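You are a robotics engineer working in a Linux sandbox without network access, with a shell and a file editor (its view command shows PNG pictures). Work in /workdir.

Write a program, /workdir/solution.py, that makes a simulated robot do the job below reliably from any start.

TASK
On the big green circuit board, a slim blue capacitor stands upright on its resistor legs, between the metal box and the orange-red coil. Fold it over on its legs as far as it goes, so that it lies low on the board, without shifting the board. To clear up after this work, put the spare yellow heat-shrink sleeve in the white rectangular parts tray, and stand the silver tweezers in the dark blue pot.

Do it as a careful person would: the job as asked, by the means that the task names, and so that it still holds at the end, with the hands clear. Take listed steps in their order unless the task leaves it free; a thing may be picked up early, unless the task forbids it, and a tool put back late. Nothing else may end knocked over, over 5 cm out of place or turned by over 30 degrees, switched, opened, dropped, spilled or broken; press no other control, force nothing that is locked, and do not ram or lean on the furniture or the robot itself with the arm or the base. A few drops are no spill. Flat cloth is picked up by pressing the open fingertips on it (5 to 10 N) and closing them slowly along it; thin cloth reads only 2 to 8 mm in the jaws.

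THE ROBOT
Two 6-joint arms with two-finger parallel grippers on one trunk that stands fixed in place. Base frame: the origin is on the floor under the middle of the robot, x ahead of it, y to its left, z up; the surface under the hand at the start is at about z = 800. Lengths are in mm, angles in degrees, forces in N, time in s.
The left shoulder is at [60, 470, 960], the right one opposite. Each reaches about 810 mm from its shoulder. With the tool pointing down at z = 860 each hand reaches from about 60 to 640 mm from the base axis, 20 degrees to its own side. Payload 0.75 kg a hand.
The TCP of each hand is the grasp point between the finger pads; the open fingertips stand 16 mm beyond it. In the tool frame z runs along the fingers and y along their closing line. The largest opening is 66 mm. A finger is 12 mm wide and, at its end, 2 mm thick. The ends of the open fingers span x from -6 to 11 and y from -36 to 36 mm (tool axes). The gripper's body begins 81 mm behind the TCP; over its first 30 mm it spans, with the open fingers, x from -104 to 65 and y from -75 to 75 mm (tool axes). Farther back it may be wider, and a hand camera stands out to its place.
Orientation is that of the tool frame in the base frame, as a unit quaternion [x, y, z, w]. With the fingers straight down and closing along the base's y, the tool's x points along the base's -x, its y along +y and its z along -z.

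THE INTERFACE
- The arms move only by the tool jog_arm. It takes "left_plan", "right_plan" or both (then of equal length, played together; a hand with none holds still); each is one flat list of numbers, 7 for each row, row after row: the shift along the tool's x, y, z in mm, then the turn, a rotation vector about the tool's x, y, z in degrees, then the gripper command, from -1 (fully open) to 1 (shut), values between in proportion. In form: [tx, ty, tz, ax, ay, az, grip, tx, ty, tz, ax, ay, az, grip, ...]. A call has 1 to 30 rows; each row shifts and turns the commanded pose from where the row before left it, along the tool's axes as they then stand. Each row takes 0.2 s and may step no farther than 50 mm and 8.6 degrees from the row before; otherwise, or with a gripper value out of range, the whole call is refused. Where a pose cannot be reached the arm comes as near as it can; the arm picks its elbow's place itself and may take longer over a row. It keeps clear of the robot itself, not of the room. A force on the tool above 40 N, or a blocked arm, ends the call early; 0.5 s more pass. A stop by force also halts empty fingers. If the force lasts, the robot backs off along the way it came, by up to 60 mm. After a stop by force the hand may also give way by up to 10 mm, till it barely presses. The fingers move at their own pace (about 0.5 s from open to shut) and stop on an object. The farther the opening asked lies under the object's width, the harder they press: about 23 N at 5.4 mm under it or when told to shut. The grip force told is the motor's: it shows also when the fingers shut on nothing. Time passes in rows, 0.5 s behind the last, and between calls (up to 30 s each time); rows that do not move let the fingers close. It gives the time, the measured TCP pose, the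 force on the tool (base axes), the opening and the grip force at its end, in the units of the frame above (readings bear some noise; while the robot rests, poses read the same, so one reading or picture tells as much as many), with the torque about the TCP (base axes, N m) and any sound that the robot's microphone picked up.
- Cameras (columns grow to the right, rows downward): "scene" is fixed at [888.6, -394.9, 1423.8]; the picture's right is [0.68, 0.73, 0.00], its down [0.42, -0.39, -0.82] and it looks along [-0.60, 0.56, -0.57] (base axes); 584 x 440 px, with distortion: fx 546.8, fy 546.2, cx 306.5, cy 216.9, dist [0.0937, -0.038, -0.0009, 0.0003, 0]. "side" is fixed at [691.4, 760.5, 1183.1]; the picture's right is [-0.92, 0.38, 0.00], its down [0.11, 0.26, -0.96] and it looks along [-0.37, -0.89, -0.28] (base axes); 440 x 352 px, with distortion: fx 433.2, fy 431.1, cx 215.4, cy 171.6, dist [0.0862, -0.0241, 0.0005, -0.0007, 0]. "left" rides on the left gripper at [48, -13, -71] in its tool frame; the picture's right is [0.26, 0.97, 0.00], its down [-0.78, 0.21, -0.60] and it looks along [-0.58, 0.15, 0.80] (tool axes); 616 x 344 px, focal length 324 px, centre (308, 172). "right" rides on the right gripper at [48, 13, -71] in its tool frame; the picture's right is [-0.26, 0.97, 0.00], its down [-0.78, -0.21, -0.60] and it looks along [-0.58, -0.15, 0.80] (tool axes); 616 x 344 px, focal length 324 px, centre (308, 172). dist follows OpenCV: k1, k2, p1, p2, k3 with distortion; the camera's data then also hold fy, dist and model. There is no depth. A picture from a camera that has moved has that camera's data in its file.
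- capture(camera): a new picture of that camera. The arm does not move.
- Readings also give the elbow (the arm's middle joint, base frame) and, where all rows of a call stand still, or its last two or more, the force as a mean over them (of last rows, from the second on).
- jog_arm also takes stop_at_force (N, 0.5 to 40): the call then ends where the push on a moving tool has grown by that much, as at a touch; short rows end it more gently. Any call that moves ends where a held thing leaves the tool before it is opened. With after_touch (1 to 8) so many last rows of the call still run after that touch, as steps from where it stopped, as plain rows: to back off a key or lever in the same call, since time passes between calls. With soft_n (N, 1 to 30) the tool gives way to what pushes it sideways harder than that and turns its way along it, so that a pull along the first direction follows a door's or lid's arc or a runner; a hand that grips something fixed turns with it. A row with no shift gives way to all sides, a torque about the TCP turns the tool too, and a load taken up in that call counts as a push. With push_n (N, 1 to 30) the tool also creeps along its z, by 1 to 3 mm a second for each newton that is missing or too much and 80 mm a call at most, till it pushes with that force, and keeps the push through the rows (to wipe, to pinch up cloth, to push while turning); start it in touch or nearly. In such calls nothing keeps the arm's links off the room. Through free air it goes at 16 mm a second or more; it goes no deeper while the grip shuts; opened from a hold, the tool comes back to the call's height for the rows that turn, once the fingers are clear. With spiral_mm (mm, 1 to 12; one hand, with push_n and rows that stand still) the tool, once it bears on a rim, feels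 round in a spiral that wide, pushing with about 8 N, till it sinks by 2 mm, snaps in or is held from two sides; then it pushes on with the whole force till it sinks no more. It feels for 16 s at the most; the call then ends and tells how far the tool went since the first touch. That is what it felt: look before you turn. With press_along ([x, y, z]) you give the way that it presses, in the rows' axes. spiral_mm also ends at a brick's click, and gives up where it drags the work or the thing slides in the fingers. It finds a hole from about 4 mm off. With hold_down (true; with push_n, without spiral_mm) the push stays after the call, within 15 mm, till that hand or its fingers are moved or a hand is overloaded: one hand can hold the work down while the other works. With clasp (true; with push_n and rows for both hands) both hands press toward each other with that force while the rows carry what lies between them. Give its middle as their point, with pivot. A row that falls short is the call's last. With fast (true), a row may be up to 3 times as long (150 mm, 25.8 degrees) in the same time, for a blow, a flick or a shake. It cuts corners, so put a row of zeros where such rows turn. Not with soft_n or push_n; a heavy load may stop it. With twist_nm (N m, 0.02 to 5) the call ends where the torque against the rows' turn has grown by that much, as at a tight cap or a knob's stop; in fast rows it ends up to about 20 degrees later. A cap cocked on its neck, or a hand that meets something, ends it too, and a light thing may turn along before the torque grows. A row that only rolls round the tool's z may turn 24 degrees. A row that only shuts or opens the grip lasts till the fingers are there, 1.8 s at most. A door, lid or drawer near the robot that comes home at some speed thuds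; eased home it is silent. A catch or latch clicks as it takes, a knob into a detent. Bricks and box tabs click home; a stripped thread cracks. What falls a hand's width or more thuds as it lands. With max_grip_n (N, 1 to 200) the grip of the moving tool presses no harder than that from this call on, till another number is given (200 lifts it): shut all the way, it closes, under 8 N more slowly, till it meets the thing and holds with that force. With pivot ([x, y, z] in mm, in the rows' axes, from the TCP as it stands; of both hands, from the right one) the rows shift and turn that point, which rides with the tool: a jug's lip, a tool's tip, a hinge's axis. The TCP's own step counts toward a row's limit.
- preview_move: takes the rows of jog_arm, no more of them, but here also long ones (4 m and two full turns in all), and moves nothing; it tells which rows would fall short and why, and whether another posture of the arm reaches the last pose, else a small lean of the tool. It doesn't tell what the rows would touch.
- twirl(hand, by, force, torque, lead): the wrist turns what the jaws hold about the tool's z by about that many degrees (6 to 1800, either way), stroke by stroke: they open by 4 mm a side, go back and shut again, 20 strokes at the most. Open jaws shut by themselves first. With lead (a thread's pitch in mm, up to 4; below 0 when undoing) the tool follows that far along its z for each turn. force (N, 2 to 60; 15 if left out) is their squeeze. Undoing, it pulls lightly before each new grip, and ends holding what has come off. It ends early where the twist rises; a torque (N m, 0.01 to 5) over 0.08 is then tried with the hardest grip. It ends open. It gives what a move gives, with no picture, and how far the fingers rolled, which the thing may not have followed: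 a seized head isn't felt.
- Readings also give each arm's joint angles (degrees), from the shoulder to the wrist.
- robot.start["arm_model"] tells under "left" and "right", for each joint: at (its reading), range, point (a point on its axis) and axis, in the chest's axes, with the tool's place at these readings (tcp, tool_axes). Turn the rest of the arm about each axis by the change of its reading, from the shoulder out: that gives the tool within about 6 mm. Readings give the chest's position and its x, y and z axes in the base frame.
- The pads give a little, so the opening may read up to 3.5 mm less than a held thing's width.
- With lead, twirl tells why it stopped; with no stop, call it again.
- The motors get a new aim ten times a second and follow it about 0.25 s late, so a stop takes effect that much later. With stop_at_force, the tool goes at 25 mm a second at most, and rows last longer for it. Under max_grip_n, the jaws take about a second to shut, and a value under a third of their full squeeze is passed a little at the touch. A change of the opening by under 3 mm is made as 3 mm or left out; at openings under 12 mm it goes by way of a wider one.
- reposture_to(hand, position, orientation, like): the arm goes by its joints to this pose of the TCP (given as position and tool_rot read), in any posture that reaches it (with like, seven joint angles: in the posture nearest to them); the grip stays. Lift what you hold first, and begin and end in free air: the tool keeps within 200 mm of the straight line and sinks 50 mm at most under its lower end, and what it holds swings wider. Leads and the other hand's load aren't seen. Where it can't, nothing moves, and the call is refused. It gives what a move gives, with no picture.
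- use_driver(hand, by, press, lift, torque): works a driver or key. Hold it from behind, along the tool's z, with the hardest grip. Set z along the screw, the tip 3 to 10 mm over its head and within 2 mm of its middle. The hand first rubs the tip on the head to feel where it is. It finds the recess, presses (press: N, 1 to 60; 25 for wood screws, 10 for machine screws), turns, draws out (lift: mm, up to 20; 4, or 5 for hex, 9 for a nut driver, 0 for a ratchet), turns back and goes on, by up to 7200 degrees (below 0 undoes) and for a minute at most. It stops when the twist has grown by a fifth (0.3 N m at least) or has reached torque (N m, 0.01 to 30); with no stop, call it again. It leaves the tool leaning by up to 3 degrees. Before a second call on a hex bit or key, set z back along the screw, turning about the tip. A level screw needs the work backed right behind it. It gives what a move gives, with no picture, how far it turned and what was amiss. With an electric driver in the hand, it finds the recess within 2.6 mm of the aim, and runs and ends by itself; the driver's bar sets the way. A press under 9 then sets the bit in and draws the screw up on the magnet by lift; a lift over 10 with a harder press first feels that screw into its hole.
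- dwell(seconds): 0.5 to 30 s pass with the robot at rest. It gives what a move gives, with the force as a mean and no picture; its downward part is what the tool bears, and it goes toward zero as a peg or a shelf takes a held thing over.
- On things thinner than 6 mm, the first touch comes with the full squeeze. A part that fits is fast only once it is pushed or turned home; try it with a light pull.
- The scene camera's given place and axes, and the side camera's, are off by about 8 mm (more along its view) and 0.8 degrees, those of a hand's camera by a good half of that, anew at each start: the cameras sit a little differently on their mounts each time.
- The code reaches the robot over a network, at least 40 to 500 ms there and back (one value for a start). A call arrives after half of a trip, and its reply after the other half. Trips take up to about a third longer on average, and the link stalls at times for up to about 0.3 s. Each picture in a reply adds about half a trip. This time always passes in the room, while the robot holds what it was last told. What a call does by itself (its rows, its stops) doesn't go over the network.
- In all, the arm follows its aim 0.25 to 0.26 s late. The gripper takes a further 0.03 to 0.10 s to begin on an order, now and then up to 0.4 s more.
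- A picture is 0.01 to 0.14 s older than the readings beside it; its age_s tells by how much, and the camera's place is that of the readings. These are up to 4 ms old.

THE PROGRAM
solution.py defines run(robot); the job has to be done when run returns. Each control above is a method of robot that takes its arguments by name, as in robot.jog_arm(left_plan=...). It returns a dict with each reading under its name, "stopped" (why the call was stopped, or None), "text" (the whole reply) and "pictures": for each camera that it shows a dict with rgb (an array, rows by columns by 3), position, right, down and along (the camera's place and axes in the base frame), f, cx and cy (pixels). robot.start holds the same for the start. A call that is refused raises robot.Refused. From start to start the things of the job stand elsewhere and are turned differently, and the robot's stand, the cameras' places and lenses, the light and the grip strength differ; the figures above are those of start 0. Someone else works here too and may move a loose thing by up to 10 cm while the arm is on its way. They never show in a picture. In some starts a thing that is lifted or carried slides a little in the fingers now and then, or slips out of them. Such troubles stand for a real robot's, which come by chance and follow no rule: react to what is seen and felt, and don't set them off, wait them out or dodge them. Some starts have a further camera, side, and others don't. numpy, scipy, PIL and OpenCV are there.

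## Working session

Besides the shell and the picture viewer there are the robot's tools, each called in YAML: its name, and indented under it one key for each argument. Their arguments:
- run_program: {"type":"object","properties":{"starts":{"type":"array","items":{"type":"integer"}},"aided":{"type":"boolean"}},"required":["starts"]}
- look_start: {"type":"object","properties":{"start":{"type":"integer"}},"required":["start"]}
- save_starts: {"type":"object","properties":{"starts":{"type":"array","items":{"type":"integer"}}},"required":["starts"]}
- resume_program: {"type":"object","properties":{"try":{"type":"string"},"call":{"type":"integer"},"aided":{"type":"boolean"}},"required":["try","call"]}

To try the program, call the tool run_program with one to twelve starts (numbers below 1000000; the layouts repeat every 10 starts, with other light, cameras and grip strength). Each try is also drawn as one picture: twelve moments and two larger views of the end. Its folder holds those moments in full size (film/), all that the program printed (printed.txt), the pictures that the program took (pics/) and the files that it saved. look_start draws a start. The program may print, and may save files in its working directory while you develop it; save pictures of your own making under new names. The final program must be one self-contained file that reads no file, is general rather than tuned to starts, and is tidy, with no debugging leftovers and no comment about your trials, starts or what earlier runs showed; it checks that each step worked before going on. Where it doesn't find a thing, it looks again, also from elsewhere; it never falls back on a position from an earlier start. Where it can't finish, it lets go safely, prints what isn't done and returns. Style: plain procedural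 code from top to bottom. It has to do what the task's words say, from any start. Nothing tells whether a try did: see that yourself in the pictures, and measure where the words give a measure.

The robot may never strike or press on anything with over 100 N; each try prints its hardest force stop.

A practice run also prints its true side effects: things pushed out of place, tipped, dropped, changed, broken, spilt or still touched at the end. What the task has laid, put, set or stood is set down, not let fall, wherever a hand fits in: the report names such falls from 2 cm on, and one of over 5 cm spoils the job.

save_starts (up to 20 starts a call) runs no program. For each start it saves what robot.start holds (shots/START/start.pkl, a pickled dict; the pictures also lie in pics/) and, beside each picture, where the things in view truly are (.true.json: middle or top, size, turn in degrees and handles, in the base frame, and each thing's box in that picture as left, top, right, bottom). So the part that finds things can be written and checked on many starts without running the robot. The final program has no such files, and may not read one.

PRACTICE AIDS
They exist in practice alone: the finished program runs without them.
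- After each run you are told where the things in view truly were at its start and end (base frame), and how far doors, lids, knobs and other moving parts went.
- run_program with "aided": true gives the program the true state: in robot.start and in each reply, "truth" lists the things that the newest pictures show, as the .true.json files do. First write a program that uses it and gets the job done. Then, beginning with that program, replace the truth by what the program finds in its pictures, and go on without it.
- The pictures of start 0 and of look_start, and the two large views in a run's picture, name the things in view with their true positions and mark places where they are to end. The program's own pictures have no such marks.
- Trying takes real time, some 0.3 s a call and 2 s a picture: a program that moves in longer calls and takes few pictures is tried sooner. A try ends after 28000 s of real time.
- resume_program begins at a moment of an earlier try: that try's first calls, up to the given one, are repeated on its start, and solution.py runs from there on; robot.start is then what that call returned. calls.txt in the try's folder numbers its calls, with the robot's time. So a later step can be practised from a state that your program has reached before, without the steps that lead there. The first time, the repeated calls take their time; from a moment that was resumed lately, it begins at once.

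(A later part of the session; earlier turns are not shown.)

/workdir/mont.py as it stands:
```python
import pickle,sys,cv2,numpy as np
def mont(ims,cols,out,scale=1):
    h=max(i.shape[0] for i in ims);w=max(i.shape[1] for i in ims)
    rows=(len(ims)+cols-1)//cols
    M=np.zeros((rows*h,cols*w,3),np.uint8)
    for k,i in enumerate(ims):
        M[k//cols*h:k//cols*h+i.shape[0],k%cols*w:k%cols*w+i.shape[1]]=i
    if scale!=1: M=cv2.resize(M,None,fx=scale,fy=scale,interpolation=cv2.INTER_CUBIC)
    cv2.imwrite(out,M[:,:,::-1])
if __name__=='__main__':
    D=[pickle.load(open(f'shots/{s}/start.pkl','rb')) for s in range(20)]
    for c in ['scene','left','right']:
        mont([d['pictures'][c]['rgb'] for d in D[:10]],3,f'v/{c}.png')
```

```bash
cd /workdir && cat src/b_see.py
```

```text
# ---------------------------------------------------------------- colours and shapes

def ramp(values, low, high):
    return np.clip((values - low) / (high - low), 0.0, 1.0)


def balanced(view):
    """The picture scaled so that the light bench top is white, of brightness 1."""
    palest = view.rgb.min(axis=2)
    low, high = np.percentile(palest, [85, 95])
    return np.float32(view.rgb / np.maximum(view.rgb[(palest >= low) & (palest <= high)].mean(axis=0), 1))


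def colour_map(view, name):
    """How much each pixel has the named colour, from 0 to 1."""
    rgb = 200 * balanced(view) if name in ("slate", "yellow") else np.float32(view.rgb)
    total = rgb.sum(axis=2)
    r, g, b = np.moveaxis(rgb, 2, 0) / (total + 20)
    if name == "green":
        return ramp(g - r, 0.12, 0.22) * ramp(g - b, 0.0, 0.06)
    if name == "red":
        return ramp(r - g, 0.13, 0.28)
    if name == "navy":
        return ramp(b - g, 0.04, 0.16) * ramp(g - r, 0.16, 0.08)
    if name == "slate":
        return ramp(b - r, 0.04, 0.1) * ramp(b - r, 0.45, 0.35) * ramp(b - g, 0.0, 0.04) * ramp(total, 420, 340)
    return ramp(g - b - np.abs(r - g), 0.03, 0.16)


def sample(view, image, points):
    """The image's values where the points lie in the view, and which of them can be seen there."""
    pixels = np.float32(project(view, points)).reshape(len(points), -1, 2).clip(-10, 2000)
    shown = cv2.remap(np.uint8(~view.hidden), pixels, None, cv2.INTER_NEAREST).reshape(points.shape[:-1]) > 0
    values = cv2.remap(np.float32(image), pixels, None, cv2.INTER_LINEAR, borderMode=cv2.BORDER_REPLICATE)
    return values.reshape(shown.shape + image.shape[2:]), shown


def vote(views, name, points):
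    """How well the views that show each point agree that it has the named colour."""
    values, shown = zip(*(sample(view, colour_map(view, name), points) for view in views))
    return np.sum(np.multiply(values, shown), axis=0) / (np.sum(shown, axis=0) + 0.5)


def grid(centre, reach, step):
    """Points all round the centre, as far as `reach` along each axis; a level sheet if two are given."""
    lines = [np.arange(-far, far + 1e-6, step) for far in reach] + [0.0] * (3 - len(reach))
    return centre + np.stack(np.meshgrid(*lines, indexing="ij"), axis=-1).squeeze()


def search_sheet(near, height):
    """Points at this height to search on, and their spacing: finely round a place, else all over the bench."""
    if near is None:
        return grid([420, 0, BENCH_Z + height], [300, 620], 2.0), 2.0
    return grid(level(near) + (BENCH_Z + height) * UP, [170, 170], 1.0), 1.0


def blobs(mask):
    """The connected parts of a mask, the largest first."""
    labels, count = ndimage.label(mask, np.ones((3, 3)))
    sizes = np.bincount(labels.ravel())
    return [labels == label for label in sorted(range(1, count + 1), key=lambda label: -sizes[label])[:25]]


def box_round(points):
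    """Middle, direction, length and width of the smallest level box round the points."""
    middle, sides, angle = cv2.minAreaRect(points[:, :2].astype(np.float32))
    along = turn((angle + 90 * (sides[1] > sides[0])) * UP)[:, 0]
    return SimpleNamespace(place=np.append(middle, points[:, 2].mean()), along=along,
                           length=max(sides), width=min(sides))


def in_box(points, box, margin=0.0):
    return ((np.abs((points - box.place) @ box.along) < box.length / 2 + margin)
            & (np.abs((points - box.place) @ np.cross(UP, box.along)) < box.width / 2 + margin))


def best_match(wanted, unwanted, points, step, shape, angles):
    """Place, direction and score of the best fit of a shape to two images laid on the points.

    The shape gives two masks over its own axes: where the first image counts for it, and the second against.
    """
    spots = grid(np.zeros(3), [84, 84], step)

    def fit(angle):
        inside, outside = shape(*np.moveaxis(spots @ turn(angle * UP), 2, 0)[:2])
        scores = (cv2.filter2D(np.float32(wanted), -1, np.float32(inside / inside.sum()))
                  - cv2.filter2D(np.float32(unwanted), -1, np.float32(outside / outside.sum())))
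        return SimpleNamespace(place=points.reshape(-1, 3)[scores.argmax()], along=turn(angle * UP)[:, 0],
                               score=scores.max(), angle=angle)

    best = max(map(fit, angles), key=lambda match: match.score)
    finer = best.angle + np.linspace(-0.5, 0.5, 7) * (angles[1] - angles[0])
    return max(map(fit, finer), key=lambda match: match.score)


# ---------------------------------------------------------------- finding the things

BODY_HEIGHT = 22.0                      # of the middle of the capacitor's body over the board
BODY_RADIUS = 2.7
FULL_FOLD = 68.0
SLEEVE_LENGTH, SLEEVE_RADIUS = 32.0, 3.5
TRAY_LENGTH, TRAY_WIDTH, TRAY_HEIGHT, TRAY_FLOOR = 110.0, 84.0, 14.0, 3.0
POT_RADIUS, POT_HEIGHT, POT_FLOOR = 40.0, 80.0, 6.0
TWEEZERS_LENGTH = 121.0


def find_board(views):
    """The box round the largest green patch on the bench, or None."""
    points = grid([550, 0, BENCH_Z + BOARD_HEIGHT], [450, 700], 2.0)
    green = ndimage.binary_opening(vote(views, "green", points) > 0.3, iterations=2)
    patches = blobs(ndimage.binary_closing(green, iterations=8))
    if patches and patches[0].sum() * 2.0 ** 2 > 3000:
        return box_round(points[patches[0]])
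    return None


def find_capacitor(views, board):
    """The middle of the navy body that stands above the board beside something red, or None."""
    reach = board.length / 2 + 20
    points = grid(board.place + BODY_HEIGHT * UP, [reach, reach, 6], 1.5)
    navy, red = (ndimage.gaussian_filter(vote(views, name, points), 1.0).mean(axis=2) for name in ("navy", "red"))
    points = points.mean(axis=2)
    score = navy * ndimage.maximum_filter(red, 17) * in_box(points, board)
    return points.reshape(-1, 3)[score.argmax()] if score.max() > 0.03 else None


def centre_capacitor(views, rough):
    """The middle of the upright body, from close views, or None if they do not show it."""
    points = grid(rough, [12, 12, 20], 0.5)
    score = ndimage.gaussian_filter(vote(views, "navy", points) ** 2, [3, 3, 9], mode="constant")
    return points.reshape(-1, 3)[score.argmax()] if score.max() > 0.12 else None


def on_arc(foot, ahead, angle, radius):
    """The point so far up the capacitor when it is folded by this angle."""
    return foot + radius * (np.cos(np.radians(angle)) * UP + np.sin(np.radians(angle)) * ahead)


def fold_angle(views, foot, ahead):
    """By how much the views show the body folded, or None if they do not show it."""
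    angles = np.arange(-10, 90, 1.0)
    points = np.array([[[on_arc(foot, ahead, angle, BODY_HEIGHT + along) + aside * np.cross(UP, ahead)
                         for aside in np.arange(-4, 4.1, 0.5)] for along in range(-4, 5)] for angle in angles])
    score = ndimage.gaussian_filter((vote(views, "navy", points) ** 2).mean(axis=1), 3.0, mode="constant").max(axis=1)
    return angles[score.argmax()] if score.max() > 0.08 else None


def sleeve_shape(u, v):
    outside = np.maximum(np.abs(u) - SLEEVE_LENGTH / 2, np.abs(v) - SLEEVE_RADIUS)
    return ramp(outside, 2.0, 0.0), ramp(np.abs(outside - 6.0), 4.0, 3.0)


def find_sleeve(view, near=None):
    points, step = search_sheet(near, SLEEVE_RADIUS)
    yellow, shown = sample(view, colour_map(view, "yellow"), points)
    green = sample(view, colour_map(view, "green"), points)[0]
    return best_match(yellow * shown, yellow + green, points, step, sleeve_shape, np.arange(0, 180, 6))


def tray_shape(u, v):
    corner = 9.0
    u, v = np.abs(u) - TRAY_LENGTH / 2 + corner, np.abs(v) - TRAY_WIDTH / 2 + corner
    off_rim = np.abs(np.hypot(u.clip(0), v.clip(0)) + np.maximum(u, v).clip(None, 0) - corner + 1.7)
    return ramp(off_rim, 2.0, 0.5), ramp(np.abs(off_rim - 4.5), 2.0, 1.0)


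def find_tray(view, near=None):
    """The best match of a pale, narrow rim."""
    points, step = search_sheet(near, TRAY_HEIGHT)
    light, shown = sample(view, np.log(balanced(view).min(axis=2) + 0.05), points)
    ridge = np.tanh((light - ndimage.gaussian_filter(light, 4 / step)) / 0.05) / 2
    ridge *= shown & (ndimage.minimum_filter(light, int(12 / step) | 1) > np.log(0.3))
    tray = best_match(ridge, ridge, points, step, tray_shape, np.arange(0, 180, 4))
    tray.length, tray.width = TRAY_LENGTH, TRAY_WIDTH
    return tray


def pot_shape(u, v):
    """The ring outside is open on one side, where the pot's wall shows."""
    radius = np.hypot(u, v)
    return radius < POT_RADIUS, (radius > POT_RADIUS) & (radius < POT_RADIUS + 10) & (u > -15)


def find_pot(view, near=None):
    points, step = search_sheet(near, POT_HEIGHT)
    slate, shown = sample(view, colour_map(view, "slate"), points)
    slate = np.where(shown, slate, 0.4)
    return best_match(slate, slate, points, step, pot_shape, np.arange(0, 360, 30))


def tweezers_shape(u, v):
    """The points lie toward +u; the ground beyond the two ends weighs most."""
    half = TWEEZERS_LENGTH / 2
    half_width = np.interp(u, [-half, -30, 12, 35, half], [3.8, 3.9, 5.0, 3.5, 0.5])
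    outside = np.maximum(np.abs(v) - half_width, np.abs(u) - half)
    ends = ramp(np.abs(np.abs(u) - half - 12), 7.0, 6.0) * ramp(np.abs(v), 5.0, 4.0)
    return ramp(outside, 2.0, 1.0), ramp(np.abs(outside - 6.5), 4.0, 3.0) + 10 * ends


def find_tweezers(view, near=None):
    """The best match of a slim grey thing that stands out from light, plain ground."""
    points, step = search_sheet(near, 2.0)
    rgb, shown = sample(view, balanced(view), points)
    ground = cv2.medianBlur(np.uint8(np.clip(160 * rgb, 0, 255)), int(36 / step) | 1) / 160
    contrast = np.mean(np.log((rgb + 0.1) / (ground + 0.1)) ** 2, axis=2)
    marked = np.tanh(ndimage.gaussian_filter(contrast, 1.0 / step) / 0.12 ** 2)
    shown &= ground.max(axis=2) > 0.55
    tray = find_tray(view, near)
    if tray.score > 0.3:
        shown &= ~in_box(on_plane(view, project(view, points), BENCH_Z + TRAY_HEIGHT / 2), tray, 6)
    grey = ramp(rgb.min(axis=2), 0.2, 0.4) * ramp(rgb.min(axis=2) / (rgb.max(axis=2) + 0.01), 0.4, 0.6)
    return best_match(np.where(shown, marked * grey, 0.2), np.where(shown, marked, 0.2), points, step,
                      tweezers_shape, np.arange(0, 360, 4))


def room_shape(u, v):
    """The sleeve with a finger on each side of it."""
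    footprint = ramp(np.hypot(u / 25, v / 16), 1.0, 0.6)
    return footprint, footprint


def find_room(view, tray):
    """The place and direction on the tray's floor where the least is in the sleeve's way."""
    points = grid(level(tray.place) + (BENCH_Z + TRAY_FLOOR + 2) * UP, [70, 70], 1.0)
    light, shown = sample(view, np.log(balanced(view).mean(axis=2) + 0.05), points)
    parts = ramp(np.abs(ndimage.gaussian_filter(light, 0.7) - ndimage.gaussian_filter(light, 2.5)), 0.02, 0.05)
    taken = np.where(shown & in_box(points, tray, -5), parts * in_box(points, tray, -13), 1.0)
    return best_match(0 * taken, taken, points, 1.0, room_shape, np.arange(0, 180, 15))
```

```bash
cd /workdir && cat src/c_fold.py src/d_tidy.py src/dev.py e11.py e12.py
```

```text
# ---------------------------------------------------------------- folding the capacitor

CLOSE_STATIONS = [(175, -20), (170, 30), (180, 70)]


def survey(arm, board):
    """Views of the board from several sides, on which the arm is then calibrated."""
    distance = np.linalg.norm(level(board.place - arm.shoulder)) / 2
    views = [make_view(arm.robot.start["pictures"][arm.side], arm)]
    views += look_around(arm, board.place, [(1.2 * distance, 0), (distance, -33), (0.88 * distance, 0), (distance, 35)])
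    calibrate(arm, views)
    return views


def leaning_pose(place, toward, lean, drift=0.0, roll=0.0):
    """The fingertips at the place, swung by `lean` toward a direction and drifting to its left."""
    side = np.cross(UP, toward)
    along = unit(np.sin(np.radians(lean)) * toward + drift * side - np.cos(np.radians(lean)) * UP)
    across = unit(side - along * (side @ along))
    return make_pose(place, np.column_stack([np.cross(across, along), across, along]) @ turn(roll * UP))


def reaching_pose(arm, wanted_stretch, place, toward, **options):
    """The most upright leaning pose for which the arm stretches no farther than wanted."""
    poses = [leaning_pose(place, toward, lean, **options) for lean in np.arange(10.0, 50.0, 0.25)]
    return next((pose for pose in poses if stretch(arm, pose) < wanted_stretch), poses[-1])


def hold_board(arm, views, obstacles):
    """Press the shut fingers on a bare patch of the board, clear of the other hand; return their pose."""
    board = find_board(views)
    points = grid(board.place, [160, 160], 1.5)
    room = 1.5 * ndimage.distance_transform_edt(vote(views, "green", points) > 0.4)
    far = np.linalg.norm(level(points - arm.shoulder), axis=2)
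    toward_arm = (points - board.place) @ board.along * np.sign(board.along @ (arm.shoulder - board.place))
    cost = np.abs(toward_arm - 72) + 5 * (far - 735).clip(0) + 30 * (12 - room).clip(0)
    spot = points.reshape(-1, 3)[cost.argmin()]
    pose = reaching_pose(arm, 580, spot, unit(level(spot - arm.shoulder)))
    print('spot',spot,spot-board.place,cost.min(),clearance(pose,0,obstacles))
    above = [reaching_pose(arm, 580 + height / 15, spot + height * UP, unit(level(spot - arm.shoulder))) for height in (45, 25, 10)]
    travel(arm, raised(arm, pose, CLEAR_HEIGHT), rests=0)
    set_opening(arm, 0.0)
    move(arm, above[:2], pace=15, rests=2)
    move(arm, above[2:], pace=6, rests=3)
    tell(arm,'above',pose)
    move(arm, [pose], pace=4, push=-2 * UP)
    tell(arm,'touch',pose)
    press(arm, -14 * UP)
    press(arm, -22 * UP)
    return pose


def push_capacitor(arm, foot, ahead, force):
    """With shut fingers, follow the capacitor's upper leg through its fold and press it down at the end."""
    side = np.cross(UP, ahead)
    bearing = unit(level(foot - arm.shoulder)) @ side
    grip = dict(drift=np.sign(bearing) * np.interp(abs(bearing), [0.45, 0.51], [0.14, 0.2]), roll=90)

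    def on_leg(angle, radius, aside):
        return on_arc(foot, ahead, angle, radius) + on_arc(aside * side, ahead, angle - 90, 2.0)

    last_stretch = np.clip(stretch(arm, leaning_pose(on_leg(FULL_FOLD, 36, 0), ahead, 38, **grip)), 576, 593)

    def pose_at(angle, radius, steer=0.0):
        wanted = last_stretch + 3.0 * (1 - angle / FULL_FOLD)
        return reaching_pose(arm, wanted, on_leg(angle, radius, 2.5 - max(angle, 0) / 40 + steer), ahead, **grip)

    travel(arm, raised(arm, pose_at(-24, 80), 100), 100, rests=0)
    set_opening(arm, 0.0)
    move(arm, [pose_at(-24, 75), pose_at(-20, 58)], pace=12, rests=2)
    move(arm, [pose_at(-16, 49)], pace=5, rests=2)
    move(arm, [pose_at(-10, 44)], pace=4, rests=3)
    aim, steer, radius = pose_at(-10, 44), 0.0, 42.0
    tell(arm,'p0',aim)
    for angles in ([-3, 4, 12], [21, 30], [40, 50], [59, FULL_FOLD]):
        steer = np.clip(steer + 0.5 * (aim - hand_pose(arm))[:3, 3] @ side, -2.0, 2.0)
        tip = hand_pose(arm)[:3, 3] - foot
        radius = np.clip(np.hypot(tip @ ahead, tip @ UP) - 0.5, 32.0, radius)
        push = on_arc(-1.0 * UP, ahead, angles[-1] + 90, 3.5)
        move(arm, [pose_at(angle, radius, steer) for angle in angles], pace=4, push=push)
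        aim = pose_at(angles[-1], radius)
        tell(arm,f'{angles[-1]} r{radius:.0f}',aim)
    for share in (0.7, 1.0):
        press(arm, on_arc(0.0, ahead, 170, share * force))
        tell(arm,'press',aim)
    press(arm, 0 * UP, rests=0)
    move(arm, [pose_at(45, radius + 8), pose_at(20, 70), raised(arm, pose_at(20, 70), 100)], pace=12, rests=0)
    tell(arm,'up',aim)
    set_opening(arm, FULL_OPENING)


# ---------------------------------------------------------------- clearing up

SLEEVE = SimpleNamespace(name="sleeve", find=find_sleeve, least=0.55, opening=24.0, closed=3.5,
                         hold_at=0.0, look_from=20.0, ways=(1, -1))
TWEEZERS = SimpleNamespace(name="tweezers", find=find_tweezers, least=0.55, opening=23.0, closed=0.0,
                           hold_at=-39.0, look_from=85.0, ways=(1,))
TRAY = SimpleNamespace(name="tray", find=find_tray, least=0.45)
POT = SimpleNamespace(name="pot", find=find_pot, least=0.8)


def places_to_look(arm, kind, guess):
    """Where a thing was seen last, where the fixed cameras suggest it, and then the bench piece by piece."""
    if guess is not None:
        yield guess
    park(arm)
    for match in sorted(map(kind.find, fixed_views(arm.robot)), key=lambda match: -match.score):
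        yield match.place
    for x, y in product((400, 280, 520), (0, 130, -130, 260, -260, 390, -390)):
        yield np.array([x, y, BENCH_Z])


def search(arm, kind, guess=None):
    """Find a thing in the middle of a close view of this hand's camera."""
    for place in places_to_look(arm, kind, guess):
        for bearing in (0, 10, 50, -50):
            for view in look_around(arm, place, [(290, bearing)]):
                match = kind.find(view, place)
                match.view = view
                if match.score > kind.least and np.linalg.norm(level(match.place - place)) < 35:
                    return match
                place = match.place if match.score > 0.6 * kind.least else None
            if place is None:
                break
    raise Unfinished("the %s cannot be found" % kind.name)


def outline_points(tray, pot):
    """Points on the tray's rim and on the pot's wall, for the hand to keep clear of."""
    ring = np.array([turn(angle * UP)[:, 0] for angle in range(0, 360, 6)])
    wall = [pot.place + POT_RADIUS * ring - depth * UP for depth in range(0, 80, 10)]
    half_sides = np.array([tray.along / (TRAY_LENGTH / 2), np.cross(UP, tray.along) / (TRAY_WIDTH / 2)])
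    return np.vstack(wall + [tray.place + ring / np.abs(ring @ half_sides.T).max(axis=1, keepdims=True)])


def best_pose(arm, poses, opening, obstacles):
    """Of poses listed with their costs, the one that the hand reaches best and with room round it, or None."""
    rated = []
    for cost, pose in poses:
        room = clearance(pose, opening, obstacles)
        joints = joints_for(arm, pose) if room > 1 else None
        if joints is not None:
            strain = max(0, WELL_BENT - joints[2], joints[2] - 135) + max(0, 20 - abs(joints[4])) + abs(joints[5]) / 40
            rated.append((cost + strain + 3 * max(0, 10 - room), pose))
    return min(rated, key=lambda pair: pair[0], default=(np.inf, None))


def grasp_pose(arm, kind, thing, obstacles):
    """The cost and pose of a grasp across the thing's width, with the fingertips on the bench."""
    place = level(thing.place + kind.hold_at * thing.along) + BENCH_Z * UP
    poses = []
    for way, lean, skew in product(kind.ways, (0, -12, 12, -24, 24, -36, 36), (0, -10, 10)):
        ahead = turn(skew * UP) @ thing.along * -way
        poses.append((1.5 * abs(lean) + 2 * abs(skew), make_pose(place, hand_axes(ahead, ahead, lean))))
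    return best_pose(arm, poses, kind.opening, obstacles)


def touch_down(arm, pose):
    """Lower the hand till it rests on what is under the pose, then take the push off it again."""
    move(arm, [shifted(pose, -2 * UP)], pace=5, push=-1.0 * UP)
    press(arm, 1.5 * UP, rests=1)


def is_holding(arm, kind):
    return kind.closed + 1.5 < arm.opening < 14.0


def pick_up(arm, kind, thing, obstacles):
    """Take a thing off the bench after a last look from right over it. The grasp's pose, or None."""
    height = CLEAR_HEIGHT
    for _ in range(3):
        pose = grasp_pose(arm, kind, thing, obstacles)[1]
        if pose is None:
            raise Unfinished("the %s hand cannot get at the %s" % (arm.side, kind.name))
        over = raised(arm, shifted(pose, kind.look_from * unit(level(pose[:3, 0]))), 45)
        if clearance(over, FULL_OPENING, obstacles) < 15:
            over = raised(arm, over, 100)
        if not travel(arm, over, height, rests=4):
            return None
        seen = kind.find(look(arm), thing.place)
        if seen.score < 0.8 * kind.least:
            return None
        still = np.linalg.norm(seen.place - thing.place) < 12 and abs(seen.along @ thing.along) > 0.98
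        thing.place, thing.along = seen.place, seen.along
        if still:
            break
    else:
        return None
    pose = grasp_pose(arm, kind, thing, obstacles)[1]
    if pose is None:
        return None
    set_opening(arm, kind.opening)
    travel(arm, shifted(pose, 12 * UP), over[2, 3] - BENCH_Z)
    settle(arm, shifted(pose, 12 * UP), 3.5)
    touch_down(arm, pose)
    set_opening(arm, kind.closed)
    grasp = hand_pose(arm)
    move(arm, [raised(arm, grasp, 30)], pace=10, rests=2)
    return grasp if is_holding(arm, kind) else None


def let_go(arm, way_out):
    """Open the fingers just enough, draw them back, and open them fully."""
    set_opening(arm, max(arm.opening + 8.0, 14.0))
    move(arm, [shifted(hand_pose(arm), way_out)], pace=12, rests=0)
    set_opening(arm, FULL_OPENING)


def lay_in_tray(arm, grasp, room, obstacles):
    """Carry the sleeve low to the free place in the tray and set it down there."""
    lying = unit(level(grasp[:3, 0]))
    poses = []
    for way, lean in product((1, -1), (0, 12, 24, 36)):
        swing = np.degrees(np.arctan2(np.cross(lying, way * room.along)[2], way * lying @ room.along))
        out = np.cross(unit(level(room.place - arm.shoulder)), UP)
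        axes = turn(lean * out) @ turn(swing * UP) @ grasp[:3, :3]
        poses.append((1.5 * lean, make_pose(level(room.place) + (BENCH_Z + TRAY_FLOOR) * UP, axes)))
    pose = best_pose(arm, poses, 14.0, obstacles[obstacles[:, 2] > BENCH_Z + TRAY_HEIGHT + 1])[1]
    if pose is None:
        raise Unfinished("the %s hand cannot reach into the tray" % arm.side)
    path = np.linspace(grasp[:3, 3], pose[:3, 3], 12)
    in_the_way = np.linalg.norm(level(path[:, None] - obstacles[obstacles[:, 2] > BENCH_Z + 30]), axis=2).min() < 70
    over = shifted(pose, 22 * UP)
    if not travel(arm, over, CLEAR_HEIGHT if in_the_way else 30) or not is_holding(arm, SLEEVE):
        return
    settle(arm, over, 2.5)
    touch_down(arm, shifted(pose, 3 * UP))
    let_go(arm, 40 * UP)


def holding_upright(foot, pointing, place, ahead, slant):
    """The hand's pose that puts the foot of held tweezers at the place, their top slanting ahead.

    The foot and the way they point are given in the hand's axes.
    """
    axes = hand_axes(ahead, ahead, 90 - slant - np.degrees(np.arctan2(pointing[2], pointing[0])))
    return make_pose(place - axes @ foot, axes)


def standing_pose(arm, foot, pointing, pot, obstacles):
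    """The cost and pose in which held tweezers stand on the pot's floor, about to lean on its far rim."""
    poses = []
    for slant, bearing in product((15, 9, 21), range(-60, 61, 20)):
        ahead = turn(bearing * UP) @ unit(level(pot.place - arm.shoulder))
        aside = POT_RADIUS - 8 - (POT_HEIGHT - POT_FLOOR) * np.tan(np.radians(slant))
        place = level(pot.place) + aside * ahead + (BENCH_Z + POT_FLOOR) * UP
        poses.append((abs(slant - 15) + abs(bearing) / 10, holding_upright(foot, pointing, place, ahead, slant)))
    return best_pose(arm, poses, 16.0, obstacles)


def stand_in_pot(arm, grasp, tweezers, pot, obstacles):
    """Turn the held tweezers points down over the pot, lower them to its floor and let go."""
    foot = (tweezers.place + TWEEZERS_LENGTH / 2 * tweezers.along - grasp[:3, 3]) @ grasp[:3, :3] * [1, 0, 1]
    pointing = tweezers.along @ grasp[:3, :3]
    pose = standing_pose(arm, foot, pointing, pot, obstacles)[1]
    if pose is None:
        raise Unfinished("the %s hand cannot reach into the pot" % arm.side)
    ahead = np.cross(pose[:3, 1], UP)
    over = holding_upright(foot, pointing, pot.place + 28 * UP, ahead, 5)
    before = raised(arm, make_pose(over[:3, 3], hand_axes(ahead, ahead, 30)), 0)
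    if not (move(arm, [raised(arm, grasp, 150), before, over], pace=30, rests=3) and is_holding(arm, TWEEZERS)):
        return
    settle(arm, over, 4.0)
    inside = holding_upright(foot, pointing, pot.place - 20 * UP, ahead, 9)
    near = shifted(pose, 12 * UP - 4 * ahead)
    move(arm, [inside, near], pace=12, rests=3)
    move(arm, [pose], pace=4, rests=3, push=0 * UP)
    set_opening(arm, 26.0)
    move(arm, [shifted(pose, 10 * UP - 20 * pose[:3, 2]), shifted(over, -25 * over[:3, 2])], pace=12, rests=0)
    set_opening(arm, FULL_OPENING)
    move(arm, [before], pace=30, rests=0)

# ---- development helpers
import pickle, time
np.set_printoptions(precision=1,suppress=True,linewidth=200)
LOG=[]
def wrap(robot):
    for name in ('jog_arm','capture'):
        def mk(name,f):
            def g(**kw):
                r=f(**kw); LOG.append((name,kw,r)); return r
            return g
        setattr(robot,name,mk(name,getattr(robot,name)))
    LOG.append(('start',{},robot.start))
def save(extra=None):
    pickle.dump((LOG,extra),open('log.pkl','wb'))
def truth(r,name):
    return [t for t in r['truth'] if name in t['name']]
def tell(arm,tag,goal):
    robot=arm.robot
    r=robot.capture(camera='side' if 'side' in robot.start['pictures'] else 'scene')
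    c=truth(r,'capac');b=truth(r,'processor')
    if not c: c=truth(robot.capture(camera='scene'),'capac')
    h=hand_pose(arm)
    print(tag,'err',h[:3,3]-goal[:3,3],'lean',round(np.degrees(np.arccos(-h[2,2]))),'q',arm.joints[[1,2,4]],'F',round(np.linalg.norm(arm.reply[arm.side+'_contact_force'])),arm.reply['stopped'] or '',c and (c[0]['now'],c[0]['pivot']))
def run(robot):
    wrap(robot)
    try: go(robot)
    finally: save()
def go(robot):
    left,right=make_arm(robot,'left'),make_arm(robot,'right')
    V0=[make_view(p,{'left':left,'right':right}.get(k)) for k,p in robot.start['pictures'].items()]
    board=find_board(V0)
    park(left)
    R=survey(right,board)
    pot=search(right,POT);print('pot',pot.place,pot.score)
    park(right)
    V=survey(left,board)
    board=find_board(V);c=find_capacitor(V,board)
    W=look_around(left,c,CLOSE_STATIONS,70)
    calibrate(left,V+W);c=centre_capacitor(W,c);board=find_board(V+W)
    side=board.along*np.sign(board.along@(c-board.place));ahead=np.cross(side,UP);print(c,'ahead',ahead*100,len(R),len(V),len(W))
    foot=c-BODY_HEIGHT*UP
    print('angle',fold_angle(W,foot,ahead))
    tray=search(left,TRAY);room=find_room(tray.view,tray)
    ob=outline_points(tray,pot)
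    park(left)
    hp=hold_board(right,R,ob);tell(right,'hold',hp)
    push_capacitor(left,foot,ahead,28)
    park(left)
    move(right,[hp,raised(right,hp,60)],pace=10,rests=0,free=False);park(right);set_opening(right,FULL_OPENING)
    W=look_around(left,on_arc(foot,ahead,50,BODY_HEIGHT),CLOSE_STATIONS,70)
    print('angle',fold_angle(W,foot,ahead),[fold_angle([w],foot,ahead) for w in W])
    sl=None
    for k in range(3):
        sl=search(left,SLEEVE,sl and sl.place);print('sleeve',sl.place,sl.score)
        g=pick_up(left,SLEEVE,sl,ob);print('op',left.opening,left.reply['left_grasp_force'])
        if g is not None: break
        let_go(left,20*UP)
    lay_in_tray(left,g,room,ob)
    tw=search(left,TWEEZERS);print('tw',tw.place,tw.along,tw.score)
    cost=lambda a: grasp_pose(a,TWEEZERS,tw,ob)[0]+standing_pose(a,np.array([100.,0,0]),np.array([1.,0,0]),pot,ob)[0]
    print('costs',cost(left),cost(right))
    arm=min((left,right),key=cost)
    if arm is right: park(left)
    pot=search(arm,POT,pot.place);print('pot',pot.place,pot.score);ob=outline_points(tray,pot)
    for k in range(3):
        tw=search(arm,TWEEZERS,tw.place);print('tw',tw.place,tw.along,tw.score)
        g=pick_up(arm,TWEEZERS,tw,ob);print('op',arm.opening)
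        if g is not None: break
        let_go(arm,20*UP)
    stand_in_pot(arm,g,tw,pot,ob)
    look_around(arm,pot.place,[(260,0),(260,50)],200)
    park(arm)
def tell(arm,tag,goal):
    robot=arm.robot
    r=robot.capture(camera='side' if 'side' in robot.start['pictures'] else 'scene')
    c=truth(r,'capac');b=truth(r,'processor')
    if not c: c=truth(robot.capture(camera='scene'),'capac')
    h=hand_pose(arm)
    print(tag,'err',h[:3,3]-goal[:3,3],'lean',round(np.degrees(np.arccos(-h[2,2]))),'q',arm.joints[[1,2,4]],'F',round(np.linalg.norm(arm.reply[arm.side+'_contact_force'])),arm.reply['stopped'] or '',c and (c[0]['now'],c[0]['pivot'][:2]))
def run(robot):
    wrap(robot)
    try: go(robot)
    finally: save()
def go(robot):
    left,right=make_arm(robot,'left'),make_arm(robot,'right')
    V0=[make_view(p,{'left':left,'right':right}.get(k)) for k,p in robot.start['pictures'].items()]
    board=find_board(V0)
    park(left)
    R=survey(right,board)
    park(right)
    V=survey(left,board)
    board=find_board(V);c=find_capacitor(V,board)
    W=look_around(left,c,CLOSE_STATIONS,70)
    calibrate(left,V+W);c=centre_capacitor(W,c);board=find_board(V+W)
    side=board.along*np.sign(board.along@(c-board.place));ahead=np.cross(side,UP);print(c,'ahead',ahead*100,len(R),len(V),len(W))
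    foot=c-BODY_HEIGHT*UP
    park(left)
    hp=hold_board(right,R,np.zeros((1,3)));tell(right,'hold',hp)
    push_capacitor(left,foot,ahead,11)
    park(left)
    press(right,0*UP,0);move(right,[raised(right,hp,60)],pace=10,rests=0);park(right);set_opening(right,FULL_OPENING)
    W=look_around(left,on_arc(foot,ahead,50,BODY_HEIGHT),CLOSE_STATIONS,70)
    print('angle',fold_angle(W,foot,ahead),[float(fold_angle([w],foot,ahead) or -99) for w in W])
```

```bash
cd /workdir && cat e9.py; cat stiff.py calls.py lastpics.py replay.py; ls runs; cat shots/0/pics/*scene*.true.json | head -c 5000
```

```text
def reaching(arm, place, toward, elbow, drift=0.0, roll=0.0, most=47.0):
    """The hand at this place, leaning just so far that the elbow is bent by `elbow`."""
    side = np.cross(UP, toward)
    for lean in np.radians(np.arange(10.0, most + 0.01, 0.25)):
        along = unit(np.sin(lean) * toward + drift * side - np.cos(lean) * UP)
        if np.linalg.norm(place - 216 * along - arm.shoulder) < 606 * np.cos(np.radians((elbow-10) / 2)):
            break
    across = unit(side - along * (side @ along))
    return make_pose(place, np.column_stack([np.cross(across, along), across, along]) @ turn(roll * UP)), np.degrees(lean)
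def arc(foot, ahead, angle, radius=23.0, gap=BODY_RADIUS+1.5):
    return foot + turn(angle * np.cross(UP, ahead)) @ (radius * UP - gap * ahead)
def tell(robot,arm,tag,goal=None):
    r=robot.capture(camera='side' if 'side' in robot.start['pictures'] else 'scene')
    r2=robot.capture(camera=arm.side)
    c=truth(r,'capac')+truth(r2,'capac');b=truth(r,'processor')+truth(r2,'processor')
    print(tag,hand_pose(arm)[:3,3],'err',None if goal is None else hand_pose(arm)[:3,3]-goal,'q',arm.joints[[1,2,4]],'F',arm.reply[arm.side+'_contact_force'],arm.reply['stopped'],c and (c[0]['now'],c[0]['pivot']),b and b[0]['centre'])
def run(robot):
    wrap(robot)
    try: go(robot)
    finally: save()
def go(robot):
    left,right=make_arm(robot,'left'),make_arm(robot,'right');arm=left
    V0=[make_view(p,{'left':left,'right':right}.get(k)) for k,p in robot.start['pictures'].items()]
    board=find_board(V0)
    park(right)
    V=[v for v in V0 if v.arm is arm]+look_around(arm,board.place,[(400,0),(330,35),(300,0),(330,-35)])
    z=calibrate(arm,V);board=find_board(V);c=find_capacitor(V,board)
    W=look_around(arm,c,[(175,-20),(170,30),(180,70)])
    z=calibrate(arm,V+W);c,sc=centre_capacitor(W,c);print(c,sc,z)
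    board=find_board(V+W)
    side=board.along*np.sign(board.along@(c-board.place));ahead=np.cross(side,UP);print('ahead',ahead*100)
    park(left)
    R=[v for v in V0 if v.arm is right]+look_around(right,board.place,[(480,0),(400,-30),(350,0),(400,35)])
    z=calibrate(right,R);b2=find_board(R)
    pts=grid(b2.place,[160,160,0],1.5)[:,:,0]
    room=ndimage.distance_transform_edt(vote(R,'green',pts)>0.4)*1.5
    far=np.linalg.norm(level(pts-right.shoulder),axis=-1)
    score=np.where((room>8)&(far<722),-np.linalg.norm(pts-b2.place,axis=-1),-1e9)
    spot=pts.reshape(-1,3)[score.argmax()];out=unit(level(spot-right.shoulder))
    pose,lean=reaching(right,spot,out,45);print('spot',spot,spot-b2.place,'lean',lean)
    move(right,[shifted(pose,110*UP-20*out)],rests=0)
    set_opening(right,0)
    move(right,[shifted(pose,40*UP)],rests=2);move(right,[shifted(pose,12*UP)],rests=3,pace=8);tell(robot,right,'over',spot)
    for d in (10,30):
        move(right,[shifted(pose,-d*UP)],rests=2,pace=6,free=False);tell(robot,right,d,spot)
    foot=c-BODY_HEIGHT*UP+2.5*side
    drift=0.14*np.sign(unit(level(foot-arm.shoulder))@side)
    P=lambda a,r,down=0,y=0,e=40: reaching(arm,arc(foot,ahead,a,r,2.0)-down*UP+y*side,ahead,e+a/40+down/15,drift,90)[0]
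    move(arm,[shifted(P(0,40),-40*ahead+45*UP)],rests=2)
    set_opening(arm,0)
    move(arm,[P(-25,48)],rests=2,pace=12)
    move(arm,[P(-12,42)],rests=3,pace=6);tell(robot,arm,'p0',P(-12,42)[:3,3])
    for path in ([(0,42,0,1),(10,42,0,2),(20,41,1,2),(30,40,2,2)],[(45,39,4,2),(60,38,6,2),(68,37,8,2)],[(68,35,18,2)]):
        move(arm,[P(*p) for p in path],rests=1,pace=4,free=False);tell(robot,arm,path[-1],P(*path[-1][:2])[:3,3])
    move(arm,[P(68,35),P(68,35,-25)],rests=2,pace=10);tell(robot,arm,'up')
    for e in (36,54):
      for y in (-7,-3,1,5):
        move(arm,[P(68,38,-25,y,e)],rests=1,pace=10);move(arm,[P(68,38,-12,y,e)],rests=3,pace=6);b=hand_pose(arm)[:3,3]-foot
        move(arm,[P(68,38,12,y,e)],rests=3,pace=5,free=False);h=hand_pose(arm)
        print(e,y,'lean',round(np.degrees(np.arccos(-h[2,2]))),'before',b+[663,164.2,806],'stop',h[:3,3]-foot+[663,164.2,806],arm.reply['left_contact_force'])
        move(arm,[P(68,38,-25,y,e)],rests=0,pace=10)
    tell(robot,arm,'end')
    move(right,[pose,shifted(pose,50*UP)],rests=2,pace=10);tell(robot,right,'up')
exec(open('replay.py').read())
def trace(run):
    L,extra=pickle.load(open(run+'/log.pkl','rb'))
    rb=SimpleNamespace(start=L[0][2]);A={h:make_arm(rb,h) for h in('left','right')};out=[]
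    for i,(n,kw,r) in enumerate(L):
        if n!='jog_arm': continue
        h='left' if 'left_plan' in kw else 'right';a=A[h]
        c=a.command@make_pose(-TIP)
        for row in np.reshape(kw[h+'_plan'],(-1,7)): c=c@make_pose(row[:3],turn(row[3:6]))
        a.command=c@make_pose(TIP);take_readings(a,r)
        qc=inverse(a,a.command,a.joints)[0]
        P,J=forward(a,a.joints);F=np.array(r[h+'_contact_force']);M=np.array(r[h+'_moment'])*1000
        M=M+np.cross(np.array(r[h+'_position'])-P[:3,3],F)
        tau=-(J[:3].T@F*180/np.pi+J[3:].T@M)/1000
        out.append(SimpleNamespace(i=i,h=h,q=a.joints.copy(),e=qc-a.joints,tau=tau,J=J,F=F,P=P,stop=r['stopped']))
        if r['stopped'] or 'out of reach' in r['text']: a.command=read_pose(a,r)
    return out
if __name__=='__main__':
  for run in sys.argv[1:]:
    T=trace(run)
    for h in ('left','right'):
        t=[x for x in T if x.h==h and not x.stop];e=np.array([x.e for x in t]);tau=np.array([x.tau for x in t])
        reach=np.array([np.linalg.norm(level(x.P[:3,3]-[60,470 if h=='left' else -470,0])) for x in t])
        o=[]
        for j in range(6):
            X=np.c_[e[:,j],np.ones(len(e)),reach/1000];b=np.linalg.lstsq(X,tau[:,j],rcond=None)[0];o.append(f'k{j}={b[0]:.2f}({b[1]:.1f},{b[2]:.1f}) r{np.std(tau[:,j]-X@b):.2f}')
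        print(run,h,*o)
    for x in T:
        if x.q[1]>50 and x.P[2,3]<900 : print(x.i,x.h,x.P[:3,3],'e',x.e,'tau',x.tau,'F',x.F)
import pickle,sys,numpy as np
np.set_printoptions(precision=1,suppress=True,linewidth=200)
L,extra=pickle.load(open(sys.argv[1]+'/log.pkl','rb'))
a=int(sys.argv[2]) if len(sys.argv)>2 else 0; b=int(sys.argv[3]) if len(sys.argv)>3 else 999
for i,(n,kw,r) in enumerate(L):
    if n!='jog_arm' or not a<=i<=b: continue
    h='left' if 'left_plan' in kw else 'right'
    print(i,f"{r['time']:.1f}",h[0],len(kw[h+'_plan'])//7,r[h+'_position'],np.array(r[h+'_joint angles'])[[0,1,3,4,5,6]],'F',r[h+'_contact_force'],'op',r[h+'_opening'],r[h+'_grasp_force'],r['stopped'] or '',[l for l in r['text'].split('\n')[1:] if not l.startswith(('right_','left_','chest','left joints','right joints','stopped'))] or '')
import pickle,sys,cv2
from mont import mont
L,_=pickle.load(open(sys.argv[1]+'/log.pkl','rb'));a,b=int(sys.argv[2]),int(sys.argv[3]);cams=sys.argv[4].split(',') if len(sys.argv)>4 else None
ims=[]
for i,(n,kw,r) in enumerate(L):
    if n=='capture' and a<=i<=b and (not cams or kw['camera'] in cams):
        im=r['pictures'][kw['camera']]['rgb'].copy();cv2.putText(im,str(i),(5,20),0,0.6,(255,0,0),2);ims.append(im)
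mont(ims,min(3,len(ims)),'v/a.png')
import pickle,time,sys
exec(open('/workdir/src/a_core.py').read())
import sfm
np.set_printoptions(precision=1,suppress=True,linewidth=200)
def load(run):
    L,extra=pickle.load(open(run+'/log.pkl','rb'))
    rb=SimpleNamespace(start=L[0][2]);A={h:make_arm(rb,h) for h in('left','right')}
    V={h:[make_view(rb.start['pictures'][h],A[h])] for h in A}
    for i,(n,kw,r) in enumerate(L[1:]):
        if n=='jog_arm':
            for h in A: take_readings(A[h],r)
        elif kw['camera'] in A:
            v=make_view(r['pictures'][kw['camera']],A[kw['camera']]);v.truth=r.get('truth');v.call=i+1;V[kw['camera']].append(v)
    return rb,A,V
002_start0
003_start0
004_start0
005_start0
005_start1
005_start5
005_start6
006_start0
006_start4
006_start7
007_start0
008_start0
009_start0
009_start1
010_start1
010_start4
011_start1
012_start0
013_start0
014_start0
014_start7
015_start0
015_start7
{"time_s": 0.0, "things": [{"name": "upright blue capacitor", "centre": [663.0, 161.0, 824.0], "handles": [[663.0, 162.0, 828.0]], "moves": "turns", "axis": [0.0, 1.0, 0.0], "pivot": [663.0, 157.0, 806.0], "now": -0.0, "shut_open": [0.0, 68.0], "box": [481, 316, 489, 334]}, {"name": "wide heat-shrink sleeve", "centre": [410.0, 270.0, 803.0], "size": [7.0, 7.0, 32.0], "yaw": -90.0, "tilt": 90, "foot_top_z": [800.0, 807.0], "box": [385, 228, 401, 239]}, {"name": "white parts tray", "top": [380.0, 150.0, 803.0], "size": [76.0, 102.0], "yaw": -90.0}, {"name": "curved tweezers", "centre": [357.0, 31.0, 801.0], "size": [121.0, 10.0, 2.0], "yaw": 173.0, "tilt": 0, "foot_top_z": [800.0, 802.0], "box": [255, 258, 294, 301]}, {"name": "tool pot", "centre": [443.0, -106.0, 840.0], "size": [80.0, 80.0, 80.0], "yaw": 17.0, "tilt": 0, "foot_top_z": [800.0, 880.0], "box":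 [207, 292, 268, 375]}, {"name": "tweezers leaf", "centre": [357.0, 31.0, 805.0], "moves": "turns", "axis": [-0.11, -0.99, 0.0], "pivot": [318.0, 36.0, 802.0], "now": 5.0, "shut_open": [5.0, 0.0], "box": [261, 265, 294, 296]}, {"name": "cement resistor", "centre": [362.0, 150.0, 806.0], "size": [45.0, 6.0, 6.0], "yaw": -96.0, "tilt": 0, "foot_top_z": [803.0, 809.0], "box": [319, 243, 337, 252]}, {"name": "cement resistor", "centre": [386.0, 150.0, 806.0], "size": [45.0, 6.0, 6.0], "yaw": -82.0, "tilt": 0, "foot_top_z": [803.0, 809.0], "box": [331, 248, 345, 260]}, {"name": "one-amp ceramic fuse", "centre": [416.0, 166.0, 806.0], "size": [20.0, 5.0, 5.0], "yaw": -90.0, "tilt": 0, "foot_top_z": [803.0, 808.0], "box": [352, 255, 362, 262]}, {"name": "white parts tray", "centre": [380.0, 150.0, 807.0], "size": [84.0, 110.0, 14.0], "yaw": -90.0, "tilt": 0, "foot_top_z": [800.0, 814.0], "box": [299, 227, 374, 280]}, {"name": "two-amp ceramic fuse", "centre": [410.0, 136.0, 806.0], "size": [20.0, 5.0, 5.0], "yaw": -70.0, "tilt": 0, "foot_top_z": [803.0, 808.0], "box": [339, 260, 346, 269]}, {"name": "fine heat-shrink sleeve", "centre": [510.0, -2.0, 803.0], "size": [2.0, 2.0, 22.0], "yaw": -15.0, "tilt": 90, "foot_top_z": [802.0, 804.0]}, {"name": "wide heat-shrink sleeve", "centre": [534.0, -72.0, 805.0], "size": [7.0, 7.0, 32.0], "yaw": -80.0, "tilt": 90, "foot_top_z": [802.0, 809.0], "box": [290, 367, 312, 384]}, {"name": "thin heat-shrink sleeve", "centre": [538.0, -2.0, 803.0], "size": [3.0, 3.0, 26.0], "yaw": -70.0, "tilt": 90, "foot_top_z": [802.0, 805.0], "box": [331, 346, 348, 356]}, {"name": "solid-core audio wire", "centre": [581.0, -122.0, 803.0], "size": [79.0, 20.0, 2.0], "yaw": -90.0, "tilt": 0, "foot_top_z": [802.0, 803.0], "box": [277, 399, 314, 447]}, {"name":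 "processor chip", "centre": [600.0, 8.0, 811.0], "size": [52.0, 15.0, 3.0], "yaw": -90.0, "tilt": 0, "foot_top_z": [810.0, 813.0], "box": [360, 356, 393, 385]}]}
```

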